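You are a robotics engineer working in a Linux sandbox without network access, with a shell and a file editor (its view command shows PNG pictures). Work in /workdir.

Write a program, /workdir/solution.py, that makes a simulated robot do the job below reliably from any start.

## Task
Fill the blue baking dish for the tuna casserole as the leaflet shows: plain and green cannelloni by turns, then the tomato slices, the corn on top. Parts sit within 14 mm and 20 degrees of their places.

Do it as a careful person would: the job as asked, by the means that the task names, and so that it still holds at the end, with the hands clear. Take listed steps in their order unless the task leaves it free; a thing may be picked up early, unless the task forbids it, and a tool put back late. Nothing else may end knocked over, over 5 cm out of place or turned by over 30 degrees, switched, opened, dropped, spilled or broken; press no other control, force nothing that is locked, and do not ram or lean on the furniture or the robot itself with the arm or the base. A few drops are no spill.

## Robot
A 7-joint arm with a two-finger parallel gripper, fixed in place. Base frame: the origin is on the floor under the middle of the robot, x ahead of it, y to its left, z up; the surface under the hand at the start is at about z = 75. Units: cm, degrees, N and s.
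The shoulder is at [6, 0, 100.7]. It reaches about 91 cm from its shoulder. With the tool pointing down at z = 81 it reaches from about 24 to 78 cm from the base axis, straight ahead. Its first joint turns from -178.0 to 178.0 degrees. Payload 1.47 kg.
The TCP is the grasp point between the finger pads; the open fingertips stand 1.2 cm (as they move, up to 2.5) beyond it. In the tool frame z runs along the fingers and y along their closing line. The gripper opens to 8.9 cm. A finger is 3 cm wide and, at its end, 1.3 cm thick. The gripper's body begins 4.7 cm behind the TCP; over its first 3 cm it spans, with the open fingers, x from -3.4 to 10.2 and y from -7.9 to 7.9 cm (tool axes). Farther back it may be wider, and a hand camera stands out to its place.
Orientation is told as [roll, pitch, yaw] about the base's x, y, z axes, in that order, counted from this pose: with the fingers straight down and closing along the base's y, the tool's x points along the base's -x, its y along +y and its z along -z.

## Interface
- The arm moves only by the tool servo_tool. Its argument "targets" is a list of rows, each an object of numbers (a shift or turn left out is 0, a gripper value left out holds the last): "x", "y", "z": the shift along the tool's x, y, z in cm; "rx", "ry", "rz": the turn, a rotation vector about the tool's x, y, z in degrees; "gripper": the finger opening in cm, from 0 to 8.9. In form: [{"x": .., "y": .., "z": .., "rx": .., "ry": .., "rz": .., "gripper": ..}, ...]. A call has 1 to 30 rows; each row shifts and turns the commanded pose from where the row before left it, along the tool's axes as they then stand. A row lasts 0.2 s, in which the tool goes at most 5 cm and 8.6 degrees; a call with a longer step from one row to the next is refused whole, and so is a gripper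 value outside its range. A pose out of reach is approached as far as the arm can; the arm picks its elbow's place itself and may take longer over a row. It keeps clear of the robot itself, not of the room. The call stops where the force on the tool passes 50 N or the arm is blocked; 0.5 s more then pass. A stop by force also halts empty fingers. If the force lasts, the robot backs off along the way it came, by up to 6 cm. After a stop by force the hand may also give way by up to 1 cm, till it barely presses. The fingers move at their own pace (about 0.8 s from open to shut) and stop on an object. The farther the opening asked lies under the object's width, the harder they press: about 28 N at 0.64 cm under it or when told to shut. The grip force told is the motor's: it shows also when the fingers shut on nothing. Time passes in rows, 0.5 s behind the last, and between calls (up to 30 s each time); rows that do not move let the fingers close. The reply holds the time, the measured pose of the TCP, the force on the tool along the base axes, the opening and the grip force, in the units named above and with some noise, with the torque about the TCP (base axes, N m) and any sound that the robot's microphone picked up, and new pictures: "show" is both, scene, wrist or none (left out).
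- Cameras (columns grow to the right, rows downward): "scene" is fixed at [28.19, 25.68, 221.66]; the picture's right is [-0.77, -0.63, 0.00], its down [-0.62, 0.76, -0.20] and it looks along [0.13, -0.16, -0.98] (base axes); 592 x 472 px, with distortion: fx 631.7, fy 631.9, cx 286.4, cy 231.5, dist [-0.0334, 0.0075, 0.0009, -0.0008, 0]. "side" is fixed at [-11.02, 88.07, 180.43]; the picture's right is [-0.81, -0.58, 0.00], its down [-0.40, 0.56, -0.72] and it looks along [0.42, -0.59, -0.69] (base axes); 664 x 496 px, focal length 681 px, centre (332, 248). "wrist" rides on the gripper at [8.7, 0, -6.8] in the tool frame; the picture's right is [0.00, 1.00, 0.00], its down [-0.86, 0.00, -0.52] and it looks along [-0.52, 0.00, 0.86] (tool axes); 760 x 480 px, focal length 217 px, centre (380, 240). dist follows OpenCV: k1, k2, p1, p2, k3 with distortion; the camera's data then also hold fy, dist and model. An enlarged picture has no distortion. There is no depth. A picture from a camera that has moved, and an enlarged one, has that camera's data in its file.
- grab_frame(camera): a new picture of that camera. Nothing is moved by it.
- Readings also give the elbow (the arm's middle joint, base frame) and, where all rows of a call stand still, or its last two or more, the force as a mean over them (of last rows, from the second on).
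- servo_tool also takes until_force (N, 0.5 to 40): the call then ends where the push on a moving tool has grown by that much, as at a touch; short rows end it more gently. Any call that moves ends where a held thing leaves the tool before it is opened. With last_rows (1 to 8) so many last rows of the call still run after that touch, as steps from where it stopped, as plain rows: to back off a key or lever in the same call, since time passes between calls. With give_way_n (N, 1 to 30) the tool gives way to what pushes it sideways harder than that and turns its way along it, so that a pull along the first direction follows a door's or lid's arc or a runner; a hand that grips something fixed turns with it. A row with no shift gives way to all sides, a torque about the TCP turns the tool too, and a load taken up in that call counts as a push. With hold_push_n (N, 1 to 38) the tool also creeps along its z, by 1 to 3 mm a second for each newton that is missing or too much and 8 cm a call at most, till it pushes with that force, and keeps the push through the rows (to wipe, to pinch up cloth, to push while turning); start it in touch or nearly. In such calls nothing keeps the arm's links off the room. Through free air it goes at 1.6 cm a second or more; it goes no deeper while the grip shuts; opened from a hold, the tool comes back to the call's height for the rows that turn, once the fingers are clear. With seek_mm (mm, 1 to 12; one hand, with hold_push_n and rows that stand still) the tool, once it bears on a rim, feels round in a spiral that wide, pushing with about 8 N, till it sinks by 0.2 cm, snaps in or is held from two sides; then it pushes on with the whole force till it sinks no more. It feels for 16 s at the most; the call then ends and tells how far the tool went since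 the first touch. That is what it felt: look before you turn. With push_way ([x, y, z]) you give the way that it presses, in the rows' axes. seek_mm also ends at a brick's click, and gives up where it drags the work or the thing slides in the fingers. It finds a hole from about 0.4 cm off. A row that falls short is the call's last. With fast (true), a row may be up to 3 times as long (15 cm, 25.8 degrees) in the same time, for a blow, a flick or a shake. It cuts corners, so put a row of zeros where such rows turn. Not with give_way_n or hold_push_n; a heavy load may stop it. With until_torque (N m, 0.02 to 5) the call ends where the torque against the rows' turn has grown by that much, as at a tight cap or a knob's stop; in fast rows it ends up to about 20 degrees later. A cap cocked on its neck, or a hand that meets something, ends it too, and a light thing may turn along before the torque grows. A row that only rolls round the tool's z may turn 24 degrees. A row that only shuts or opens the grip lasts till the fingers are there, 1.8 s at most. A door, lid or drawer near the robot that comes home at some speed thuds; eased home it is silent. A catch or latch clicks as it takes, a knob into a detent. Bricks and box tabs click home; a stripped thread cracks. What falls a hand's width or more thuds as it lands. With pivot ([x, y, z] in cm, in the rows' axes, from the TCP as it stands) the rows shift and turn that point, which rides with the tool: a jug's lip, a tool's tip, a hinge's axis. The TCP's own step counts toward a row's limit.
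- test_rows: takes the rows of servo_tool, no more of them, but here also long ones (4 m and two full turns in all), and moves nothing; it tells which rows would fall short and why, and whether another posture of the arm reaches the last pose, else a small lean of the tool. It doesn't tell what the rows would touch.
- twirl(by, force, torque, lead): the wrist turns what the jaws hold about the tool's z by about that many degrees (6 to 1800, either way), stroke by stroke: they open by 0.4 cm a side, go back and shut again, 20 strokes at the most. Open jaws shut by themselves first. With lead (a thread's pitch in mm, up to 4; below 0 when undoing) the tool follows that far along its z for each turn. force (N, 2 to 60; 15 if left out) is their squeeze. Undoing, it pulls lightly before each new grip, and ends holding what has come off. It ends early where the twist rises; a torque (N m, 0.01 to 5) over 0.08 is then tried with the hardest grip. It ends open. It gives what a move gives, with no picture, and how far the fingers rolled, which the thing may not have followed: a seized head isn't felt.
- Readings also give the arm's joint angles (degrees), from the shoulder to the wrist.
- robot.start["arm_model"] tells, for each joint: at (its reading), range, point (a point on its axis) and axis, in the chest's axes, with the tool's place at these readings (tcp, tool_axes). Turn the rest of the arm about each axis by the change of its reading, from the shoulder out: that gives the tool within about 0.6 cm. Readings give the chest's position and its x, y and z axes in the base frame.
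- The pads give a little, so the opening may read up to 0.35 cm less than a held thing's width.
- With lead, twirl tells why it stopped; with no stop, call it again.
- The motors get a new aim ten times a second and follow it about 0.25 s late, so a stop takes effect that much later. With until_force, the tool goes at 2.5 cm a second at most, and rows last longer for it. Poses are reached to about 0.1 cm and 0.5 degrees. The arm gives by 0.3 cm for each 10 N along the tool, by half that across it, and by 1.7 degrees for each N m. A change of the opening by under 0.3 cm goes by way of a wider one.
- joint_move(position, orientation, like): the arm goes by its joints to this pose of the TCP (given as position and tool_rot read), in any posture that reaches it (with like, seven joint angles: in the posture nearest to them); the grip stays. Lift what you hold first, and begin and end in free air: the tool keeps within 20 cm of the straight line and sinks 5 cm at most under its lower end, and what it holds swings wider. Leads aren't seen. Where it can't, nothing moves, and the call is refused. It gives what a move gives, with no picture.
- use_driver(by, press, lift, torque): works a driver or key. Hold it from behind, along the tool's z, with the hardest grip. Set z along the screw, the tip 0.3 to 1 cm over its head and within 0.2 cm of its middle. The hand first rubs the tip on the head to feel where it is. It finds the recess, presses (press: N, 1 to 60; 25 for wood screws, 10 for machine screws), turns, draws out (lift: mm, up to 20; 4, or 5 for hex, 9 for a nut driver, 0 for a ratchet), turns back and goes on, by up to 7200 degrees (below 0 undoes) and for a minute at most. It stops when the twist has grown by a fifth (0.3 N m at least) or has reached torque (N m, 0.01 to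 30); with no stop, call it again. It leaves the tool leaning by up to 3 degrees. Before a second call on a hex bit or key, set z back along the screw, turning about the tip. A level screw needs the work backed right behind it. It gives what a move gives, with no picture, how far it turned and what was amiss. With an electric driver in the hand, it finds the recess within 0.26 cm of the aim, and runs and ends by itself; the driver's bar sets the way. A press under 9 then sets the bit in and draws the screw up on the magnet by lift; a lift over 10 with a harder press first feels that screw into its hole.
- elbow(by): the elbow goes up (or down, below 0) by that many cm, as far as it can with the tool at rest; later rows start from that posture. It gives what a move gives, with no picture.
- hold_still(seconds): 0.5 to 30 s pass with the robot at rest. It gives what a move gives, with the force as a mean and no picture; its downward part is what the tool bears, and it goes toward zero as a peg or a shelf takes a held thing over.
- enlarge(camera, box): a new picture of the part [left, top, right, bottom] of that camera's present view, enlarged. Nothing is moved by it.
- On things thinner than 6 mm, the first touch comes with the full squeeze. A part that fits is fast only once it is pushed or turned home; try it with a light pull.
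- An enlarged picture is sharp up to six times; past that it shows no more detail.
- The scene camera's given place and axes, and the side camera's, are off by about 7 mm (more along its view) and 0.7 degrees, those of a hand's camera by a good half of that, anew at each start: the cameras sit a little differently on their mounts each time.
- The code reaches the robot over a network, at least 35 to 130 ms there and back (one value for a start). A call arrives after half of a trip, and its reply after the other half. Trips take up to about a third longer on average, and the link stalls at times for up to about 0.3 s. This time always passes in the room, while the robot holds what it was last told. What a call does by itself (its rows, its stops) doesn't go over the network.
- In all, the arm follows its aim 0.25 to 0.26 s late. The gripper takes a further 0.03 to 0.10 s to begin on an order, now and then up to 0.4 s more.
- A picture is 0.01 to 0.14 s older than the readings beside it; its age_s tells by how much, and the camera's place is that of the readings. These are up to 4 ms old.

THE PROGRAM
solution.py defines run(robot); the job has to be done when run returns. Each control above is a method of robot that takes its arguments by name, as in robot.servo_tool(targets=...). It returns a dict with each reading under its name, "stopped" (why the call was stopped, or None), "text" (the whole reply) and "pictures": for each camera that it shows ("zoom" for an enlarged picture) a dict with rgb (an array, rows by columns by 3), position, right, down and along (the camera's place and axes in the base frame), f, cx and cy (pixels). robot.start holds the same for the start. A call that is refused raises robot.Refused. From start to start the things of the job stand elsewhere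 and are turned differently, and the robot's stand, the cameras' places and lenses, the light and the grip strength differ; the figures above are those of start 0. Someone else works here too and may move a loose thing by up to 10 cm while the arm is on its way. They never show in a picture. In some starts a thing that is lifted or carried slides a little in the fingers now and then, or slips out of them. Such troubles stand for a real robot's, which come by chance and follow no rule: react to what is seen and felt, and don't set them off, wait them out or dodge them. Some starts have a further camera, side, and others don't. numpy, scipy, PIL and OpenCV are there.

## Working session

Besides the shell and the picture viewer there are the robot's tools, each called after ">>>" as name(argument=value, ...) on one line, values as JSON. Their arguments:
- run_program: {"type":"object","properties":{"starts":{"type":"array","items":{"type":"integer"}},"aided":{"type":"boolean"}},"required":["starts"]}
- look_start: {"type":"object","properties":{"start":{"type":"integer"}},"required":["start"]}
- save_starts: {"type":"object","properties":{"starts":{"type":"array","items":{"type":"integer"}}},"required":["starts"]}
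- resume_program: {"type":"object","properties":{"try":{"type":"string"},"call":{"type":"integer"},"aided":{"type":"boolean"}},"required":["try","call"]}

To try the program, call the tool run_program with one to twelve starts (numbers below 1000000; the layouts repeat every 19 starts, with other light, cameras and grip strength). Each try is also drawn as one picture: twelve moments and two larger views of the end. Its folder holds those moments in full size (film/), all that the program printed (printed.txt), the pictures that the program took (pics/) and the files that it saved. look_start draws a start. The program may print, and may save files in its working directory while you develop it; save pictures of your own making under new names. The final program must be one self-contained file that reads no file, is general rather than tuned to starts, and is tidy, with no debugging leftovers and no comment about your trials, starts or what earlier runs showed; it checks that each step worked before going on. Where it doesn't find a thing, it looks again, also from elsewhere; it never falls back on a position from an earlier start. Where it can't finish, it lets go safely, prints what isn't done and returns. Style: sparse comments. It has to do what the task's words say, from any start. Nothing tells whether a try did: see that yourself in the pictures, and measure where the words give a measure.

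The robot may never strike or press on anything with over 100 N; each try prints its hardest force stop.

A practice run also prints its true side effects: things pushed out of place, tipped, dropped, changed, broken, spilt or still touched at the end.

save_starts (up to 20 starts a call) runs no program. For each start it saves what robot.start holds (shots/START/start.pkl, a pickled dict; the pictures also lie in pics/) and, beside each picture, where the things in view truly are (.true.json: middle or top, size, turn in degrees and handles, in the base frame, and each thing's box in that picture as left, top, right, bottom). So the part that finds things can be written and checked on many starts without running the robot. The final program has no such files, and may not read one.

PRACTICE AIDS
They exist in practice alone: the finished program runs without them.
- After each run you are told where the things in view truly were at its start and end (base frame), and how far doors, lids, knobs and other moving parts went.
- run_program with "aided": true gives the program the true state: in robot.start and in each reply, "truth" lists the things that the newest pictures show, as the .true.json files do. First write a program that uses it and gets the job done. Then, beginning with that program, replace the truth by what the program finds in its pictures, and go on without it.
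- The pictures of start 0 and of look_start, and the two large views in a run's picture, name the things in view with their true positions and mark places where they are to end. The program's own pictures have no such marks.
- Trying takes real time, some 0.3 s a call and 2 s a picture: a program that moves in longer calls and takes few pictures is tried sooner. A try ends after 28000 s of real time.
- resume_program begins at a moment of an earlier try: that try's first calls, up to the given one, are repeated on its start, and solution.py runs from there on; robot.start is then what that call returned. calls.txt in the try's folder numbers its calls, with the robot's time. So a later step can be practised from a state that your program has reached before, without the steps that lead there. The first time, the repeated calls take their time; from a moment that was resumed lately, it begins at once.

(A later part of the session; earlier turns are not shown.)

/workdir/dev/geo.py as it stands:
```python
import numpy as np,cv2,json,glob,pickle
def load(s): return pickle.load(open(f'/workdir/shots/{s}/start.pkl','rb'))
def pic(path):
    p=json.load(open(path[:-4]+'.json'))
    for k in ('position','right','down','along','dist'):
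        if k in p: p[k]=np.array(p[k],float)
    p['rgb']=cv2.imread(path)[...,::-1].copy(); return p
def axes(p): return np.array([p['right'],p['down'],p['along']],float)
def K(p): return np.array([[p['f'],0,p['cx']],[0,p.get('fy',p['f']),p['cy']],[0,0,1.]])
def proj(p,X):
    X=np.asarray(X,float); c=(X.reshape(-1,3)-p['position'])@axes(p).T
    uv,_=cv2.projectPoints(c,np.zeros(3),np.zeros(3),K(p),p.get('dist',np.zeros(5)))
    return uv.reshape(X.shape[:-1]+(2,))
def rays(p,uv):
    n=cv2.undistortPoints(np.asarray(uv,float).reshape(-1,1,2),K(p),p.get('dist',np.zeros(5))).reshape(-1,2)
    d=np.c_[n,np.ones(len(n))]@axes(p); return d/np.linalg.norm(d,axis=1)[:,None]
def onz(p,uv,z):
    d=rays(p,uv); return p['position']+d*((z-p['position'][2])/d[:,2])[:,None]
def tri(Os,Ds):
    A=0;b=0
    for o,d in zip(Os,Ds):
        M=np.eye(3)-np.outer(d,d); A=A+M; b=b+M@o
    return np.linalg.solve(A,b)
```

>>> run_program(starts=[19,20,21,22,23,24,26,28,32,34,36,37], aided=true)

```text
start 19: the program ran to its end; ended at 45 s after 27 calls; force stops 0; side effects: none; picture: runs/007_start19/film.png
truly, at the start (base frame, cm): blue baking dish middle [50.7, 5.5, 78.1], turned -82.0 degrees; plain cannelloni middle [39.7, 42.7, 77.2], turned 94.0 degrees; spinach cannelloni middle [52.7, 44.1, 77.0], turned -170.0 degrees; plain cannelloni middle [42.8, 34.7, 77.2], turned -85.0 degrees; spinach cannelloni middle [62.0, 34.2, 76.7], turned 49.0 degrees; plain cannelloni middle [36.5, 27.2, 77.2], turned -91.0 degrees; spinach cannelloni middle [50.3, 26.8, 77.2], turned -91.0 degrees; tomato slice middle [33.4, -16.6, 76.3], turned 145.0 degrees; corn wheel middle [66.3, -23.1, 75.9], turned 21.0 degrees; tomato slice middle [40.7, -16.6, 76.3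], turned 124.0 degrees; corn wheel middle [55.7, -13.5, 76.7], turned -178.0 degrees; tomato slice middle [33.4, -24.4, 76.3], turned 144.0 degrees; corn wheel middle [32.9, 2.0, 75.9], turned 115.0 degrees; tomato slice middle [45.5, -24.4, 76.3], turned 84.0 degrees; corn wheel middle [55.7, -24.4, 76.7], turned 106.0 degrees; tomato slice middle [27.6, -36.7, 76.0], turned 162.0 degrees
truly, at the end (base frame, cm): blue baking dish middle [50.7, 5.5, 78.1], turned -82.0 degrees; plain cannelloni middle [39.7, 42.7, 77.2], turned 94.0 degrees; spinach cannelloni middle [52.7, 44.1, 77.0], turned -170.0 degrees; plain cannelloni middle [42.8, 34.7, 77.2], turned -85.0 degrees; spinach cannelloni middle [62.0, 34.2, 76.7], turned 49.0 degrees; plain cannelloni middle [36.5, 27.2, 77.2], turned -91.0 degrees; spinach cannelloni middle [50.3, 26.8, 77.2], turned -91.0 degrees; tomato slice middle [33.4, -16.6, 76.3], turned 145.0 degrees; corn wheel middle [66.3, -23.1, 75.9], turned 21.0 degrees; tomato slice middle [40.7, -16.6, 76.3], turned 124.0 degrees; corn wheel middle [55.7, -13.5, 76.7], turned -178.0 degrees; tomato slice middle [33.4, -24.4, 76.3], turned 144.0 degrees; corn wheel middle [32.9, 2.0, 75.9], turned 115.0 degrees; tomato slice middle [45.5, -24.4, 76.3], turned 84.0 degrees; corn wheel middle [55.7, -24.4, 76.7], turned 106.0 degrees; tomato slice middle [27.6, -36.7, 76.0], turned 162.0 degrees

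start 20: the program ran to its end; ended at 36 s after 21 calls; force stops 0; side effects: none; picture: runs/007_start20/film.png
truly, at the start (base frame, cm): blue baking dish middle [27.0, 47.7, 78.1], turned -45.0 degrees; plain cannelloni middle [-12.2, 60.8, 76.2], turned -134.0 degrees; spinach cannelloni middle [-4.0, 71.9, 77.0], turned -153.0 degrees; plain cannelloni middle [0.6, 61.6, 77.2], turned -43.0 degrees; spinach cannelloni middle [10.3, 71.4, 77.2], turned -42.0 degrees; plain cannelloni middle [3.3, 48.5, 76.4], turned 89.0 degrees; spinach cannelloni middle [14.7, 67.0, 77.2], turned -44.0 degrees; tomato slice middle [21.7, 28.6, 75.5], turned -126.0 degrees; corn wheel middle [47.3, 35.5, 76.7], turned -127.0 degrees; tomato slice middle [36.0, 27.2, 76.3], turned 165.0 degrees; corn wheel middle [42.0, 49.3, 75.9], turned 53.0 degrees; tomato slice middle [30.4, 19.2, 76.3], turned -140.0 degrees; corn wheel middle [10.4, 42.6, 75.9], turned 7.0 degrees; tomato slice middle [41.1, 21.3, 76.3], turned 178.0 degrees; corn wheel middle [39.9, 33.4, 76.7], turned -136.0 degrees; tomato slice middle [40.8, 10.6, 76.3], turned 160.0 degrees
truly, at the end (base frame, cm): blue baking dish middle [27.0, 47.7, 78.1], turned -45.0 degrees; plain cannelloni middle [-12.2, 60.8, 76.2], turned -134.0 degrees; spinach cannelloni middle [-4.0, 71.9, 77.0], turned -153.0 degrees; plain cannelloni middle [0.6, 61.6, 77.2], turned -43.0 degrees; spinach cannelloni middle [10.3, 71.4, 77.2], turned -42.0 degrees; plain cannelloni middle [3.3, 48.5, 76.4], turned 89.0 degrees; spinach cannelloni middle [14.7, 67.0, 77.2], turned -44.0 degrees; tomato slice middle [21.7, 28.6, 75.5], turned -126.0 degrees; corn wheel middle [47.3, 35.5, 76.7], turned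 -127.0 degrees; tomato slice middle [36.0, 27.2, 76.3], turned 165.0 degrees; corn wheel middle [42.0, 49.3, 75.9], turned 53.0 degrees; tomato slice middle [30.4, 19.2, 76.3], turned -140.0 degrees; corn wheel middle [10.4, 42.6, 75.9], turned 7.0 degrees; tomato slice middle [41.1, 21.3, 76.3], turned 178.0 degrees; corn wheel middle [39.9, 33.4, 76.7], turned -136.0 degrees; tomato slice middle [40.8, 10.6, 76.3], turned 160.0 degrees

start 21: the program ran to its end; ended at 44 s after 27 calls; force stops 0; side effects: none; picture: runs/007_start21/film.png
truly, at the start (base frame, cm): blue baking dish middle [48.5, -14.8, 78.1], turned -89.0 degrees; plain cannelloni middle [34.0, 21.5, 77.2], turned 4.0 degrees; spinach cannelloni middle [53.8, 22.4, 77.1], turned -142.0 degrees; plain cannelloni middle [35.4, 12.5, 77.2], turned -90.0 degrees; spinach cannelloni middle [49.2, 12.2, 77.2], turned -89.0 degrees; plain cannelloni middle [32.5, -2.4, 76.2], turned 98.0 degrees; spinach cannelloni middle [49.0, 6.0, 77.2], turned -91.0 degrees; tomato slice middle [28.0, -34.3, 76.0], turned -22.0 degrees; corn wheel middle [34.7, -13.3, 75.9], turned -149.0 degrees; tomato slice middle [40.7, -36.6, 76.3], turned 124.0 degrees; corn wheel middle [72.7, -53.5, 75.9], turned -123.0 degrees; tomato slice middle [33.4, -44.4, 76.3], turned 144.0 degrees; corn wheel middle [67.2, -33.8, 75.9], turned 9.0 degrees; tomato slice middle [42.1, -45.2, 76.3], turned -120.0 degrees; corn wheel middle [74.5, -38.7, 75.9], turned -169.0 degrees; tomato slice middle [27.9, -53.9, 76.0], turned -4.0 degrees
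truly, at the end (base frame, cm): blue baking dish middle [49.3, -11.9, 78.1], turned -89.0 degrees; plain cannelloni middle [34.0, 21.5, 77.2], turned 4.0 degrees; spinach cannelloni middle [53.8, 22.4, 77.1], turned -142.0 degrees; plain cannelloni middle [35.4, 12.5, 77.2], turned -90.0 degrees; spinach cannelloni middle [49.2, 12.2, 77.2], turned -89.0 degrees; plain cannelloni middle [32.5, -2.4, 76.2], turned 98.0 degrees; spinach cannelloni middle [49.0, 6.0, 77.2], turned -91.0 degrees; tomato slice middle [28.0, -34.3, 76.0], turned -22.0 degrees; corn wheel middle [34.7, -13.3, 75.9], turned -149.0 degrees; tomato slice middle [40.7, -36.6, 76.3], turned 124.0 degrees; corn wheel middle [72.7, -53.5, 75.9], turned -123.0 degrees; tomato slice middle [33.4, -44.4, 76.3], turned 144.0 degrees; corn wheel middle [67.2, -33.8, 75.9], turned 9.0 degrees; tomato slice middle [42.1, -45.2, 76.3], turned -120.0 degrees; corn wheel middle [74.5, -38.7, 75.9], turned -169.0 degrees; tomato slice middle [27.9, -53.9, 76.0], turned -4.0 degrees

start 22: the program ran to its end; ended at 48 s after 27 calls; force stops 0; side effects: none; picture: runs/007_start22/film.png
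truly, at the start (base frame, cm): blue baking dish middle [46.0, -0.4, 78.1], turned -9.0 degrees; plain cannelloni middle [42.4, 36.1, 77.2], turned -130.0 degrees; spinach cannelloni middle [57.0, 35.0, 76.9], turned -106.0 degrees; plain cannelloni middle [34.0, 27.5, 77.2], turned -88.0 degrees; spinach cannelloni middle [47.8, 27.7, 77.2], turned -87.0 degrees; plain cannelloni middle [35.8, 21.0, 77.2], turned -108.0 degrees; spinach cannelloni middle [44.7, 12.6, 76.2], turned 88.0 degrees; tomato slice middle [29.9, -20.5, 76.3], turned -43.0 degrees; corn wheel middle [48.4, -21.6, 76.7], turned 106.0 degrees; tomato slice middle [40.7, -21.6, 76.3], turned 124.0 degrees; corn wheel middle [55.7, -21.6, 76.7], turned 103.0 degrees; tomato slice middle [33.4, -29.4, 76.3], turned 144.0 degrees; corn wheel middle [52.9, -29.2, 76.7], turned 74.0 degrees; tomato slice middle [40.7, -29.4, 76.3], turned 137.0 degrees; corn wheel middle [49.5, -37.4, 76.7], turned 96.0 degrees; tomato slice middle [30.9, -38.1, 76.3], turned -88.0 degrees
truly, at the end (base frame, cm): blue baking dish middle [46.0, -0.4, 78.1], turned -9.0 degrees; plain cannelloni middle [42.4, 36.1, 77.2], turned -130.0 degrees; spinach cannelloni middle [57.0, 35.0, 76.9], turned -106.0 degrees; plain cannelloni middle [34.0, 27.5, 77.2], turned -88.0 degrees; spinach cannelloni middle [47.8, 27.7, 77.2], turned -87.0 degrees; plain cannelloni middle [35.8, 21.0, 77.2], turned -108.0 degrees; spinach cannelloni middle [44.7, 12.6, 76.2], turned 88.0 degrees; tomato slice middle [29.9, -20.5, 76.3], turned -43.0 degrees; corn wheel middle [48.4, -21.6, 76.7], turned 106.0 degrees; tomato slice middle [40.7, -21.6, 76.3], turned 124.0 degrees; corn wheel middle [55.7, -21.6, 76.7], turned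 103.0 degrees; tomato slice middle [33.4, -29.4, 76.3], turned 144.0 degrees; corn wheel middle [52.9, -29.2, 76.7], turned 74.0 degrees; tomato slice middle [40.7, -29.4, 76.3], turned 137.0 degrees; corn wheel middle [49.5, -37.4, 76.7], turned 96.0 degrees; tomato slice middle [30.9, -38.1, 76.3], turned -88.0 degrees

start 23: the program ran to its end; ended at 37 s after 21 calls; force stops 0; side effects: none; picture: runs/007_start23/film.png
truly, at the start (base frame, cm): blue baking dish middle [44.7, 30.0, 78.1], turned -45.0 degrees; plain cannelloni middle [6.8, 46.4, 76.8], turned 106.0 degrees; spinach cannelloni middle [15.1, 56.7, 76.2], turned -46.0 degrees; plain cannelloni middle [19.0, 40.7, 77.2], turned -48.0 degrees; spinach cannelloni middle [24.8, 53.7, 77.2], turned 108.0 degrees; plain cannelloni middle [23.7, 30.6, 76.2], turned 124.0 degrees; spinach cannelloni middle [32.1, 45.7, 77.2], turned 97.0 degrees; tomato slice middle [46.0, 4.1, 76.3], turned 156.0 degrees; corn wheel middle [75.6, 9.5, 76.7], turned 164.0 degrees; tomato slice middle [54.7, 10.0, 76.3], turned 169.0 degrees; corn wheel middle [63.9, 23.4, 76.7], turned -110.0 degrees; tomato slice middle [55.0, -0.7, 76.3], turned -171.0 degrees; corn wheel middle [65.6, 9.9, 76.7], turned 136.0 degrees; tomato slice middle [60.2, 4.5, 76.3], turned -178.0 degrees; corn wheel middle [60.2, 16.2, 76.7], turned 86.0 degrees; tomato slice middle [60.5, -6.2, 76.3], turned 164.0 degrees
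truly, at the end (base frame, cm): blue baking dish middle [44.7, 30.0, 78.1], turned -45.0 degrees; plain cannelloni middle [6.8, 46.4, 76.8], turned 106.0 degrees; spinach cannelloni middle [15.1, 56.7, 76.2], turned -46.0 degrees; plain cannelloni middle [19.0, 40.7, 77.2], turned -48.0 degrees; spinach cannelloni middle [24.8, 53.7, 77.2], turned 108.0 degrees; plain cannelloni middle [23.7, 30.6, 76.2], turned 124.0 degrees; spinach cannelloni middle [32.1, 45.7, 77.2], turned 97.0 degrees; tomato slice middle [46.0, 4.1, 76.3], turned 156.0 degrees; corn wheel middle [75.6, 9.5, 76.7], turned 164.0 degrees; tomato slice middle [54.7, 10.0, 76.3], turned 169.0 degrees; corn wheel middle [63.9, 23.4, 76.7], turned -110.0 degrees; tomato slice middle [55.0, -0.7, 76.3], turned -171.0 degrees; corn wheel middle [65.6, 9.9, 76.7], turned 136.0 degrees; tomato slice middle [60.2, 4.5, 76.3], turned -178.0 degrees; corn wheel middle [60.2, 16.2, 76.7], turned 86.0 degrees; tomato slice middle [60.5, -6.2, 76.3], turned 164.0 degrees

start 24: the program ran to its end; ended at 43 s after 24 calls; force stops 0; side effects: none; picture: runs/007_start24/film.png
truly, at the start (base frame, cm): blue baking dish middle [47.4, -16.0, 78.1], turned -89.0 degrees; plain cannelloni middle [38.6, 22.8, 76.7], turned -40.0 degrees; spinach cannelloni middle [51.7, 16.1, 77.2], turned -89.0 degrees; plain cannelloni middle [27.3, 13.1, 76.2], turned -171.0 degrees; spinach cannelloni middle [51.9, 9.9, 77.2], turned -86.0 degrees; plain cannelloni middle [38.3, 3.3, 77.2], turned -87.0 degrees; spinach cannelloni middle [52.1, 3.7, 77.2], turned -88.0 degrees; tomato slice middle [29.6, -32.4, 76.1], turned -171.0 degrees; corn wheel middle [47.4, -36.4, 76.7], turned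 108.0 degrees; tomato slice middle [39.7, -36.7, 76.3], turned 126.0 degrees; corn wheel middle [50.0, -53.5, 76.7], turned 58.0 degrees; tomato slice middle [28.5, -44.4, 76.2], turned 148.0 degrees; corn wheel middle [47.7, -44.2, 76.7], turned 93.0 degrees; tomato slice middle [40.0, -44.5, 76.3], turned 139.0 degrees; corn wheel middle [56.8, -45.0, 76.7], turned 25.0 degrees; tomato slice middle [30.9, -54.4, 76.3], turned 7.0 degrees
truly, at the end (base frame, cm): blue baking dish middle [47.4, -16.0, 78.1], turned -89.0 degrees; plain cannelloni middle [38.6, 22.8, 76.7], turned -40.0 degrees; spinach cannelloni middle [51.7, 16.1, 77.2], turned -89.0 degrees; plain cannelloni middle [27.3, 13.1, 76.2], turned -171.0 degrees; spinach cannelloni middle [51.9, 9.9, 77.2], turned -86.0 degrees; plain cannelloni middle [38.3, 3.3, 77.2], turned -87.0 degrees; spinach cannelloni middle [52.1, 3.7, 77.2], turned -88.0 degrees; tomato slice middle [29.6, -32.4, 76.1], turned -171.0 degrees; corn wheel middle [47.4, -36.4, 76.7], turned 108.0 degrees; tomato slice middle [39.7, -36.7, 76.3], turned 126.0 degrees; corn wheel middle [50.0, -53.5, 76.7], turned 58.0 degrees; tomato slice middle [28.5, -44.4, 76.2], turned 148.0 degrees; corn wheel middle [47.7, -44.2, 76.7], turned 93.0 degrees; tomato slice middle [40.0, -44.5, 76.3], turned 139.0 degrees; corn wheel middle [56.8, -45.0, 76.7], turned 25.0 degrees; tomato slice middle [30.9, -54.4, 76.3], turned 7.0 degrees

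start 26: the program ran to its end; ended at 40 s after 24 calls; force stops 0; side effects: none; picture: runs/007_start26/film.png
truly, at the start (base frame, cm): blue baking dish middle [42.5, 6.3, 78.1], turned 180.0 degrees; plain cannelloni middle [36.9, 44.9, 76.8], turned 128.0 degrees; spinach cannelloni middle [53.1, 42.8, 77.1], turned 170.0 degrees; plain cannelloni middle [40.1, 32.4, 77.2], turned -89.0 degrees; spinach cannelloni middle [56.4, 31.6, 77.2], turned -90.0 degrees; plain cannelloni middle [36.0, 20.0, 76.2], turned -99.0 degrees; spinach cannelloni middle [59.8, 16.9, 76.2], turned -1.0 degrees; tomato slice middle [30.0, -10.8, 76.0], turned 92.0 degrees; corn wheel middle [49.5, -6.5, 75.9], turned -153.0 degrees; tomato slice middle [40.7, -16.6, 76.3], turned 124.0 degrees; corn wheel middle [53.1, -19.6, 76.7], turned -62.0 degrees; tomato slice middle [33.4, -24.4, 76.3], turned 144.0 degrees; corn wheel middle [41.9, -7.2, 75.9], turned 116.0 degrees; tomato slice middle [40.7, -24.4, 76.3], turned 137.0 degrees; corn wheel middle [56.9, -33.0, 76.7], turned -91.0 degrees; tomato slice middle [33.4, -32.2, 76.3], turned 119.0 degrees
truly, at the end (base frame, cm): blue baking dish middle [42.5, 6.3, 78.1], turned 180.0 degrees; plain cannelloni middle [36.9, 44.9, 76.8], turned 128.0 degrees; spinach cannelloni middle [53.1, 42.8, 77.1], turned 170.0 degrees; plain cannelloni middle [40.1, 32.4, 77.2], turned -89.0 degrees; spinach cannelloni middle [56.4, 31.6, 77.2], turned -90.0 degrees; plain cannelloni middle [36.0, 20.0, 76.2], turned -99.0 degrees; spinach cannelloni middle [59.8, 16.9, 76.2], turned -1.0 degrees; tomato slice middle [30.0, -10.8, 76.0], turned 92.0 degrees; corn wheel middle [49.5, -6.5, 75.9], turned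 -153.0 degrees; tomato slice middle [40.7, -16.6, 76.3], turned 124.0 degrees; corn wheel middle [53.1, -19.6, 76.7], turned -62.0 degrees; tomato slice middle [33.4, -24.4, 76.3], turned 144.0 degrees; corn wheel middle [41.9, -7.2, 75.9], turned 116.0 degrees; tomato slice middle [40.7, -24.4, 76.3], turned 137.0 degrees; corn wheel middle [56.9, -33.0, 76.7], turned -91.0 degrees; tomato slice middle [33.4, -32.2, 76.3], turned 119.0 degrees

start 28: the program ran to its end; ended at 40 s after 24 calls; force stops 0; side effects: none; picture: runs/007_start28/film.png
truly, at the start (base frame, cm): blue baking dish middle [37.6, 37.1, 78.1], turned -45.0 degrees; plain cannelloni middle [0.9, 49.4, 77.2], turned -63.0 degrees; spinach cannelloni middle [20.2, 78.2, 76.2], turned -117.0 degrees; plain cannelloni middle [10.6, 47.5, 77.2], turned -43.0 degrees; spinach cannelloni middle [20.2, 57.4, 77.2], turned -42.0 degrees; plain cannelloni middle [10.5, 40.0, 77.2], turned 136.0 degrees; spinach cannelloni middle [24.7, 53.1, 77.2], turned -44.0 degrees; tomato slice middle [36.6, 10.1, 76.0], turned 116.0 degrees; corn wheel middle [28.3, 22.2, 75.9], turned 5.0 degrees; tomato slice middle [49.1, 19.7, 76.3], turned -87.0 degrees; corn wheel middle [37.3, 19.7, 75.9], turned 141.0 degrees; tomato slice middle [47.9, 6.4, 76.3], turned -171.0 degrees; corn wheel middle [61.5, 17.8, 76.7], turned -28.0 degrees; tomato slice middle [53.1, 11.5, 76.3], turned -178.0 degrees; corn wheel middle [75.6, 29.6, 75.9], turned 141.0 degrees; tomato slice middle [51.2, -4.1, 76.0], turned -113.0 degrees
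truly, at the end (base frame, cm): blue baking dish middle [37.6, 37.1, 78.1], turned -45.0 degrees; plain cannelloni middle [0.9, 49.4, 77.2], turned -63.0 degrees; spinach cannelloni middle [20.2, 78.2, 76.2], turned -117.0 degrees; plain cannelloni middle [10.6, 47.5, 77.2], turned -43.0 degrees; spinach cannelloni middle [20.2, 57.4, 77.2], turned -42.0 degrees; plain cannelloni middle [10.5, 40.0, 77.2], turned 136.0 degrees; spinach cannelloni middle [24.7, 53.1, 77.2], turned -44.0 degrees; tomato slice middle [36.6, 10.1, 76.0], turned 116.0 degrees; corn wheel middle [28.3, 22.2, 75.9], turned 5.0 degrees; tomato slice middle [49.1, 19.7, 76.3], turned -87.0 degrees; corn wheel middle [37.3, 19.7, 75.9], turned 141.0 degrees; tomato slice middle [47.9, 6.4, 76.3], turned -171.0 degrees; corn wheel middle [61.5, 17.8, 76.7], turned -28.0 degrees; tomato slice middle [53.1, 11.5, 76.3], turned -178.0 degrees; corn wheel middle [75.6, 29.6, 75.9], turned 141.0 degrees; tomato slice middle [51.2, -4.1, 76.0], turned -113.0 degrees

start 32: the program ran to its end; ended at 29 s after 15 calls; force stops 0; side effects: none; picture: runs/007_start32/film.png
truly, at the start (base frame, cm): blue baking dish middle [32.6, 47.8, 78.1], turned -43.0 degrees; plain cannelloni middle [-0.3, 67.8, 77.0], turned -85.0 degrees; spinach cannelloni middle [14.0, 77.8, 77.2], turned -14.0 degrees; plain cannelloni middle [7.5, 59.0, 77.2], turned 128.0 degrees; spinach cannelloni middle [23.9, 76.5, 77.0], turned -54.0 degrees; plain cannelloni middle [11.8, 56.3, 77.2], turned -46.0 degrees; spinach cannelloni middle [21.9, 65.8, 77.2], turned -46.0 degrees; tomato slice middle [37.9, 21.3, 76.3], turned -172.0 degrees; corn wheel middle [39.8, 57.5, 75.9], turned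 -55.0 degrees; tomato slice middle [43.3, 26.3, 76.3], turned 166.0 degrees; corn wheel middle [53.8, 40.9, 76.7], turned 50.0 degrees; tomato slice middle [43.2, 15.6, 76.3], turned -174.0 degrees; corn wheel middle [68.5, 41.3, 75.9], turned 153.0 degrees; tomato slice middle [48.6, 20.6, 76.3], turned 179.0 degrees; corn wheel middle [56.6, 34.6, 76.7], turned -39.0 degrees; tomato slice middle [48.5, 9.9, 76.3], turned 161.0 degrees
truly, at the end (base frame, cm): blue baking dish middle [32.6, 47.8, 78.1], turned -43.0 degrees; plain cannelloni middle [-0.3, 67.8, 77.0], turned -85.0 degrees; spinach cannelloni middle [14.0, 77.8, 77.2], turned -14.0 degrees; plain cannelloni middle [7.5, 59.0, 77.2], turned 128.0 degrees; spinach cannelloni middle [23.9, 76.5, 77.0], turned -54.0 degrees; plain cannelloni middle [11.8, 56.3, 77.2], turned -46.0 degrees; spinach cannelloni middle [21.9, 65.8, 77.2], turned -46.0 degrees; tomato slice middle [37.9, 21.3, 76.3], turned -172.0 degrees; corn wheel middle [39.8, 57.5, 75.9], turned -55.0 degrees; tomato slice middle [43.3, 26.3, 76.3], turned 166.0 degrees; corn wheel middle [53.8, 40.9, 76.7], turned 50.0 degrees; tomato slice middle [43.2, 15.6, 76.3], turned -174.0 degrees; corn wheel middle [68.5, 41.3, 75.9], turned 153.0 degrees; tomato slice middle [48.6, 20.6, 76.3], turned 179.0 degrees; corn wheel middle [56.6, 34.6, 76.7], turned -39.0 degrees; tomato slice middle [48.5, 9.9, 76.3], turned 161.0 degrees

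start 34: the program ran to its end; ended at 32 s after 18 calls; force stops 0; side effects: none; picture: runs/007_start34/film.png
truly, at the start (base frame, cm): blue baking dish middle [40.1, 43.4, 78.1], turned -108.0 degrees; plain cannelloni middle [8.2, 68.5, 77.2], turned 27.0 degrees; spinach cannelloni middle [14.4, 76.1, 76.9], turned -102.0 degrees; plain cannelloni middle [19.2, 60.6, 77.2], turned 27.0 degrees; spinach cannelloni middle [24.4, 70.3, 77.2], turned -45.0 degrees; plain cannelloni middle [15.9, 50.3, 77.2], turned -160.0 degrees; spinach cannelloni middle [30.2, 63.5, 77.2], turned -130.0 degrees; tomato slice middle [46.0, 22.5, 76.3], turned -170.0 degrees; corn wheel middle [56.6, 33.1, 76.7], turned 151.0 degrees; tomato slice middle [51.1, 27.6, 76.3], turned 169.0 degrees; corn wheel middle [67.7, 48.2, 75.9], turned 45.0 degrees; tomato slice middle [51.5, 17.0, 76.3], turned -171.0 degrees; corn wheel middle [62.1, 27.6, 76.7], turned 136.0 degrees; tomato slice middle [56.6, 22.1, 76.3], turned -178.0 degrees; corn wheel middle [67.2, 32.7, 76.7], turned 151.0 degrees; tomato slice middle [59.3, 6.5, 76.1], turned -175.0 degrees
truly, at the end (base frame, cm): blue baking dish middle [40.1, 43.4, 78.1], turned -108.0 degrees; plain cannelloni middle [8.2, 68.5, 77.2], turned 27.0 degrees; spinach cannelloni middle [14.4, 76.1, 76.9], turned -102.0 degrees; plain cannelloni middle [19.2, 60.6, 77.2], turned 27.0 degrees; spinach cannelloni middle [24.4, 70.3, 77.2], turned -45.0 degrees; plain cannelloni middle [15.9, 50.3, 77.2], turned -160.0 degrees; spinach cannelloni middle [30.2, 63.5, 77.2], turned -130.0 degrees; tomato slice middle [46.0, 22.5, 76.3], turned -170.0 degrees; corn wheel middle [56.6, 33.1, 76.7],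 turned 151.0 degrees; tomato slice middle [51.1, 27.6, 76.3], turned 169.0 degrees; corn wheel middle [67.7, 48.2, 75.9], turned 45.0 degrees; tomato slice middle [51.5, 17.0, 76.3], turned -171.0 degrees; corn wheel middle [62.1, 27.6, 76.7], turned 136.0 degrees; tomato slice middle [56.6, 22.1, 76.3], turned -178.0 degrees; corn wheel middle [67.2, 32.7, 76.7], turned 151.0 degrees; tomato slice middle [59.3, 6.5, 76.1], turned -175.0 degrees

start 36: the program ran to its end; ended at 43 s after 24 calls; force stops 0; side effects: none; picture: runs/007_start36/film.png
truly, at the start (base frame, cm): blue baking dish middle [46.3, -9.3, 78.1], turned -88.0 degrees; plain cannelloni middle [31.5, 24.6, 77.2], turned 96.0 degrees; spinach cannelloni middle [68.7, 18.7, 76.2], turned -122.0 degrees; plain cannelloni middle [33.8, 18.2, 77.2], turned -87.0 degrees; spinach cannelloni middle [47.6, 18.6, 77.2], turned -86.0 degrees; plain cannelloni middle [34.0, 12.0, 77.2], turned -88.0 degrees; spinach cannelloni middle [47.7, 12.4, 77.2], turned -88.0 degrees; tomato slice middle [31.8, -15.0, 75.5], turned -64.0 degrees; corn wheel middle [62.7, -48.8, 75.9], turned 29.0 degrees; tomato slice middle [38.4, -33.1, 76.3], turned 126.0 degrees; corn wheel middle [53.2, -31.7, 76.7], turned -71.0 degrees; tomato slice middle [31.4, -41.2, 76.3], turned 146.0 degrees; corn wheel middle [46.9, -34.9, 76.7], turned 177.0 degrees; tomato slice middle [38.7, -40.9, 76.3], turned 139.0 degrees; corn wheel middle [54.0, -45.0, 76.7], turned -79.0 degrees; tomato slice middle [31.7, -49.0, 76.3], turned 121.0 degrees
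truly, at the end (base frame, cm): blue baking dish middle [46.3, -9.3, 78.1], turned -88.0 degrees; plain cannelloni middle [31.5, 24.6, 77.2], turned 96.0 degrees; spinach cannelloni middle [68.7, 18.7, 76.2], turned -122.0 degrees; plain cannelloni middle [33.8, 18.2, 77.2], turned -87.0 degrees; spinach cannelloni middle [47.6, 18.6, 77.2], turned -86.0 degrees; plain cannelloni middle [34.0, 12.0, 77.2], turned -88.0 degrees; spinach cannelloni middle [47.7, 12.4, 77.2], turned -88.0 degrees; tomato slice middle [31.8, -15.0, 75.5], turned -64.0 degrees; corn wheel middle [62.7, -48.8, 75.9], turned 29.0 degrees; tomato slice middle [38.4, -33.1, 76.3], turned 126.0 degrees; corn wheel middle [53.2, -31.7, 76.7], turned -71.0 degrees; tomato slice middle [31.4, -41.2, 76.3], turned 146.0 degrees; corn wheel middle [46.9, -34.9, 76.7], turned 177.0 degrees; tomato slice middle [38.7, -40.9, 76.3], turned 139.0 degrees; corn wheel middle [54.0, -45.0, 76.7], turned -79.0 degrees; tomato slice middle [31.7, -49.0, 76.3], turned 121.0 degrees

start 37: the program ran to its end; ended at 38 s after 24 calls; force stops 0; side effects: none; picture: runs/007_start37/film.png
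truly, at the start (base frame, cm): blue baking dish middle [41.7, 34.0, 78.1], turned -46.0 degrees; plain cannelloni middle [5.0, 51.7, 76.8], turned -100.0 degrees; spinach cannelloni middle [18.3, 62.2, 76.9], turned -85.0 degrees; plain cannelloni middle [14.6, 42.7, 77.2], turned -43.0 degrees; spinach cannelloni middle [24.3, 52.6, 77.2], turned -42.0 degrees; plain cannelloni middle [18.1, 31.8, 77.1], turned 25.0 degrees; spinach cannelloni middle [28.7, 48.2, 77.2], turned -44.0 degrees; tomato slice middle [40.5, 5.5, 76.0], turned -47.0 degrees; corn wheel middle [28.8, 28.1, 75.9], turned 161.0 degrees; tomato slice middle [51.1, 13.5, 76.3], turned 169.0 degrees; corn wheel middle [63.9, 20.4, 76.7], turned 135.0 degrees; tomato slice middle [51.5, 2.8, 76.3], turned -171.0 degrees; corn wheel middle [36.5, 15.1, 75.9], turned 163.0 degrees; tomato slice middle [56.6, 8.0, 76.3], turned -178.0 degrees; corn wheel middle [69.7, 15.4, 76.7], turned 145.0 degrees; tomato slice middle [59.5, -7.4, 76.1], turned -55.0 degrees
truly, at the end (base frame, cm): blue baking dish middle [41.7, 34.0, 78.1], turned -46.0 degrees; plain cannelloni middle [5.0, 51.7, 76.8], turned -100.0 degrees; spinach cannelloni middle [18.3, 62.2, 76.9], turned -85.0 degrees; plain cannelloni middle [14.6, 42.7, 77.2], turned -43.0 degrees; spinach cannelloni middle [24.3, 52.6, 77.2], turned -42.0 degrees; plain cannelloni middle [18.1, 31.8, 77.1], turned 25.0 degrees; spinach cannelloni middle [28.7, 48.2, 77.2], turned -44.0 degrees; tomato slice middle [40.5, 5.5, 76.0], turned -47.0 degrees; corn wheel middle [28.8, 28.1, 75.9], turned 161.0 degrees; tomato slice middle [51.1, 13.5, 76.3], turned 169.0 degrees; corn wheel middle [63.9, 20.4, 76.7], turned 135.0 degrees; tomato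 slice middle [51.5, 2.8, 76.3], turned -171.0 degrees; corn wheel middle [36.5, 15.1, 75.9], turned 163.0 degrees; tomato slice middle [56.6, 8.0, 76.3], turned -178.0 degrees; corn wheel middle [69.7, 15.4, 76.7], turned 145.0 degrees; tomato slice middle [59.5, -7.4, 76.1], turned -55.0 degrees
```

```bash
cd /workdir; cat runs/007_start19/err.txt runs/007_start21/err.txt | sed 's/array//g'; python3 - <<'E'
import pickle,glob,cv2,numpy as np
ims=[]
for d in sorted(glob.glob('runs/007_*')):
    D=pickle.load(open(d+'/views.pkl','rb')); V=D['views']
    for p,q,j,st in D['log']:
        if st or np.linalg.norm(p-q)>.6: print(d,np.round(p,1),q,j,st)
    ims.append(cv2.resize(V[len(ims)%3]['pic']['rgb'][...,::-1],(600,379),interpolation=cv2.INTER_AREA))
    v=V[0]; print(d[-2:],np.round(v['R'].T@(v['pic']['position']-v['p']),2),np.round(v['R'].T@v['pic']['along'],3),v['pic']['f'],end=' | ')
cv2.imwrite('view/a.png',np.vstack([np.hstack(ims[i:i+3]) for i in range(0,12,3)]))
E
```

```text
[([0.07, 0.25, 0.03]), ([-0.09, -0.03,  0.02]), ([-0.01,  0.06,  0.15])]
[([-0.23,  0.01,  0.06]), ([ 0.01,  0.  , -0.04]), ([-0.05, -0.07, -0.05])]
[([ 0.01,  0.32, -0.28]), ([-0.03, -0.12,  0.  ]), ([ 0.04, -0.03,  0.09])]
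[([ 0.1 , -0.27, -0.21]), ([-0.1 , -0.09,  0.  ]), ([-0.01,  0.11,  0.1 ])]
[([-0.1 ,  0.25, -0.12]), ([-0.01, -0.15,  0.03]), ([0.08, 0.08, 0.02])]
[([-0.1 , -0.23, -0.19]), ([-0.03,  0.  , -0.03]), ([-0.06,  0.09,  0.05])]
[([ 0.27, -0.18, -0.38]), ([-0.14,  0.23,  0.08]), ([ 0.03, -0.01,  0.1 ])]
[([ 0.02, -0.06,  0.17]), ([ 0.01,  0.06, -0.07]), ([0.04, 0.1 , 0.  ])]
[([ 0.21, -0.24, -0.36]), ([-0.07,  0.08,  0.21]), ([ 0.02,  0.07, -0.02])]
[([-0.14, -0.12, -0.02]), ([ 0.03,  0.08, -0.02]), ([0.02, 0.05, 0.11])]
[([-0.11,  0.18,  0.08]), ([ 0.  , -0.06,  0.01]), ([ 0.03, -0.03,  0.01])]
[([-0.12, -0.03, -0.28]), ([0.02, 0.03, 0.13]), ([ 0.12, -0.04,  0.04])]
19 [ 8.61  0.1  -6.74] [-0.517 -0.001  0.856] 217.2 | 20 [ 8.52  0.08 -6.66] [-0.517  0.002  0.856] 217.2 | 21 [ 8.73 -0.   -6.66] [-0.517 -0.002  0.856] 217.2 | 22 [ 8.64  0.04 -6.55] [-0.517  0.001  0.856] 217.2 | 23 [ 8.62  0.11 -6.72] [-0.517  0.001  0.856] 217.2 | 24 [ 8.59 -0.12 -6.74] [-0.517  0.     0.856] 217.2 | 26 [ 8.64 -0.11 -6.74] [-0.517 -0.     0.856] 217.2 | 28 [ 8.49  0.07 -6.77] [-0.517  0.     0.856] 217.2 | 32 [ 8.54 -0.08 -6.75] [-0.517 -0.     0.856] 217.2 | runs/007_start34 [ 40.1  43.4 108. ] [ 39.96  43.85 108.66] [89.4, 21.9, -49.2, 76.5, 16.4, 88.6, -10.2] None
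runs/007_start34 [37.3 44.6 92. ] [37.36 44.38 91.31] [105.8, 29.4, -60.3, 103.5, 28.4, 63.8, 59.3] None
34 [ 8.64  0.13 -6.7 ] [-0.518 -0.001  0.855] 217.2 | runs/007_start36 [ 46.3  -9.3 108. ] [ 45.98  -9.8  108.27] [-60.0, -17.3, 39.1, 111.2, 11.1, 82.7, -10.3] None
36 [ 8.57 -0.03 -6.76] [-0.516 -0.002  0.856] 217.2 | 37 [ 8.69  0.09 -6.69] [-0.517 -0.     0.856] 217.2 | 
```

View /workdir/view/a.png

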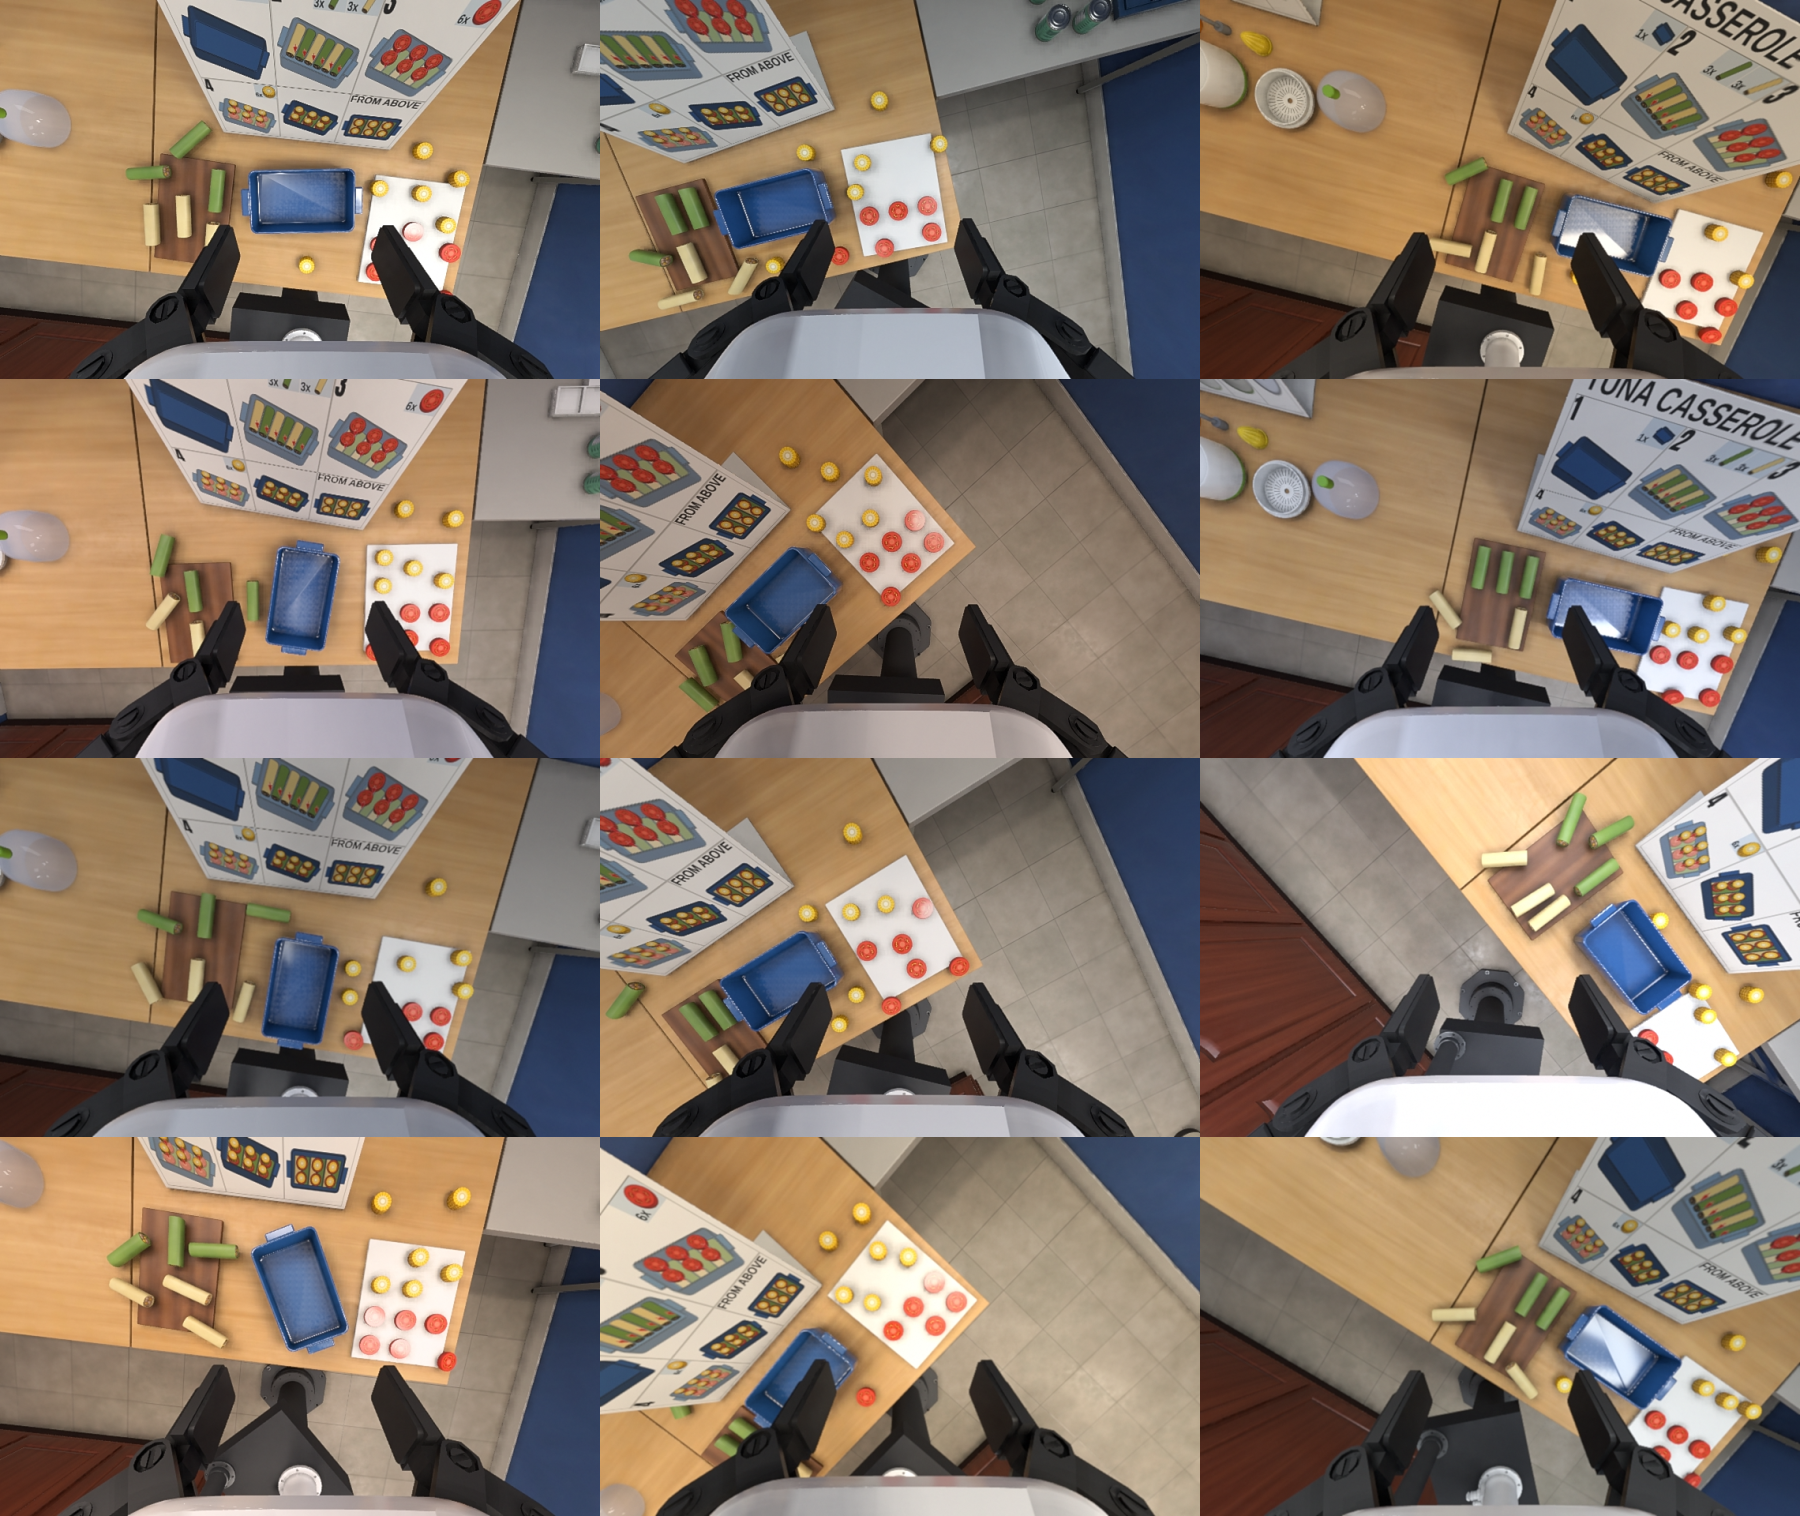

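```bash
cd /workdir; cat > dev/col.py <<'E'
from geo import *
for d in sorted(glob.glob('/workdir/runs/007_*')):
    D=pickle.load(open(d+'/views.pkl','rb')); V=D['views']
    offs=np.array([v['R'].T@(v['pic']['position']-v['p']) for v in V])
    line=d[-2:]+' off sd %s'%np.round(offs.std(0),2)
    for v in (V[0],V[4]):
        p=v['pic']; im=p['rgb'].astype(float)
        L=np.log(im+4); a=L[...,0]-L[...,1]; b=L[...,1]-L[...,2]
        m=(a>.08)&(a<.45)&(b>.25)&(b<.85)&(im[...,1]>80)
        tab=np.median(im[m],0); ta,tb=np.median(a[m]),np.median(b[m])
        line+='\n   T%s %.2f %.2f'%(np.int32(tab),ta,tb)
        for nm,r,h in (('plain',0,1.2),('spin',0,1.2),('tom',2.1,.5),('corn',1.6,.9)):
            S=[]
            for t in v['truth']:
                if not t['name'].startswith(nm): continue
                c=np.array(t['centre'])+[0,0,h]; y=np.radians(t['yaw']+90); an=np.linspace(0,6.28,16)
                X=c+np.outer(np.linspace(-3,3,16),[np.cos(y),np.sin(y),0]) if r==0 else c+r*np.c_[np.cos(an),np.sin(an),an*0]
                u=np.round(proj(p,X)).astype(int)
                if (u<0).any() or (u[:,0]>759).any() or (u[:,1]>275).any(): continue
                S.append(im[u[:,1],u[:,0]])
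            if S:
                c=np.median(np.vstack(S),0); l=np.log(c+4)
                line+=' | %s %d %.2f %.2f'%(nm[0],c[1],l[0]-l[1]-ta,l[1]-l[2]-tb)
    print(line)
E
cd dev; python3 col.py; python3 - <<'E'
import pickle,cv2,numpy as np
ims=[]
for s,ks in ((19,(3,4,7)),(32,(3,4,5)),(21,(4,6,9)),(36,(3,7,10))):
    V=pickle.load(open(f'/workdir/runs/007_start{s}/views.pkl','rb'))['views']
    for k in ks: ims.append(cv2.resize(V[k]['pic']['rgb'][...,::-1],(600,379),interpolation=cv2.INTER_AREA))
cv2.imwrite('/workdir/view/a.png',np.vstack([np.hstack(ims[i:i+3]) for i in range(0,12,3)]))
E
```

```text
19 off sd [0.06 0.04 0.02]
   T[191 152 102] 0.23 0.38 | s 153 -0.42 0.24 | c 209 -0.06 0.50
   T[183 145  97] 0.23 0.37 | p 193 -0.14 -0.05 | s 136 -0.44 0.28 | t 85 0.69 -0.16 | c 199 -0.05 0.66
20 off sd [0.03 0.06 0.03]
   T[153 124  85] 0.20 0.36 | p 176 -0.14 -0.08 | s 125 -0.43 0.21 | c 187 -0.18 -0.04
   T[144 117  81] 0.20 0.35 | p 159 -0.12 -0.08 | t 177 -0.16 -0.36 | c 173 -0.14 0.23
21 off sd [0.05 0.08 0.03]
   T[176 133  80] 0.28 0.48 | t 128 0.30 -0.32 | c 165 -0.04 0.78
   T[178 134  82] 0.28 0.47 | s 120 -0.44 0.24 | t 68 0.79 -0.10 | c 195 -0.07 0.79
22 off sd [0.05 0.06 0.03]
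   T[200 153 107] 0.26 0.35 | s 145 -0.01 -0.03 | c 211 -0.14 0.18
   T[214 164 114] 0.26 0.34 | p 74 0.17 -0.03 | s 115 -0.21 0.13 | t 111 0.51 -0.12 | c 225 -0.14 0.25
23 off sd [0.06 0.04 0.02]
   T[171 126  81] 0.30 0.42 | s 127 -0.42 0.21 | t 195 -0.09 -0.35 | c 199 -0.15 -0.06
   T[161 119  77] 0.30 0.41 | s 106 -0.38 0.16 | t 89 0.51 -0.20 | c 189 -0.17 -0.09
24 off sd [0.1  0.06 0.02]
   T[170 140 103] 0.20 0.30 | t 135 0.28 -0.20 | c 202 -0.11 0.30
   T[167 137 101] 0.20 0.29 | s 127 -0.43 0.23 | t 97 0.49 -0.18 | c 202 -0.16 -0.11
26 off sd [0.05 0.04 0.01]
   T[156 125  87] 0.22 0.36 | s 128 -0.42 0.18 | c 180 -0.11 0.27
   T[165 132  92] 0.21 0.33 | p 175 -0.14 -0.07 | t 100 0.48 -0.12 | c 181 -0.09 0.41
28 off sd [0.05 0.07 0.03]
   T[186 146  99] 0.24 0.37 | s 145 -0.41 0.21 | t 210 -0.09 -0.34 | c 196 -0.08 0.35
   T[174 136  93] 0.24 0.36 | p 184 -0.14 -0.06 | s 123 -0.43 0.25 | t 90 0.61 -0.22 | c 188 -0.07 0.57
32 off sd [0.05 0.05 0.02]
   T[227 186 135] 0.20 0.30 | p 250 -0.18 -0.05 | s 193 -0.39 0.19 | c 222 -0.08 0.61
   T[207 169 122] 0.20 0.31 | p 234 -0.13 -0.05 | t 107 0.62 -0.21 | c 220 -0.06 0.68
34 off sd [0.08 0.04 0.02]
   T[219 165 108] 0.28 0.40 | p 221 -0.16 -0.06 | s 175 -0.38 0.18 | t 165 0.15 -0.33 | c 211 -0.10 0.41
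   T[209 158 103] 0.27 0.39 | p 207 -0.14 -0.06 | s 156 -0.40 0.25 | t 87 0.66 -0.11 | c 218 -0.12 0.45
36 off sd [0.03 0.04 0.03]
   T[213 163 103] 0.27 0.44 | s 167 -0.39 0.09 | c 231 -0.18 0.38
   T[198 151  96] 0.26 0.43 | s 137 -0.42 0.26 | t 88 0.74 -0.17 | c 213 -0.09 0.61
37 off sd [0.08 0.06 0.02]
   T[168 136  94] 0.21 0.37 | s 137 -0.41 0.23 | c 180 -0.06 0.53
   T[172 141  98] 0.20 0.34 | s 134 -0.42 0.26 | t 70 0.76 -0.11 | c 190 -0.06 0.81
```

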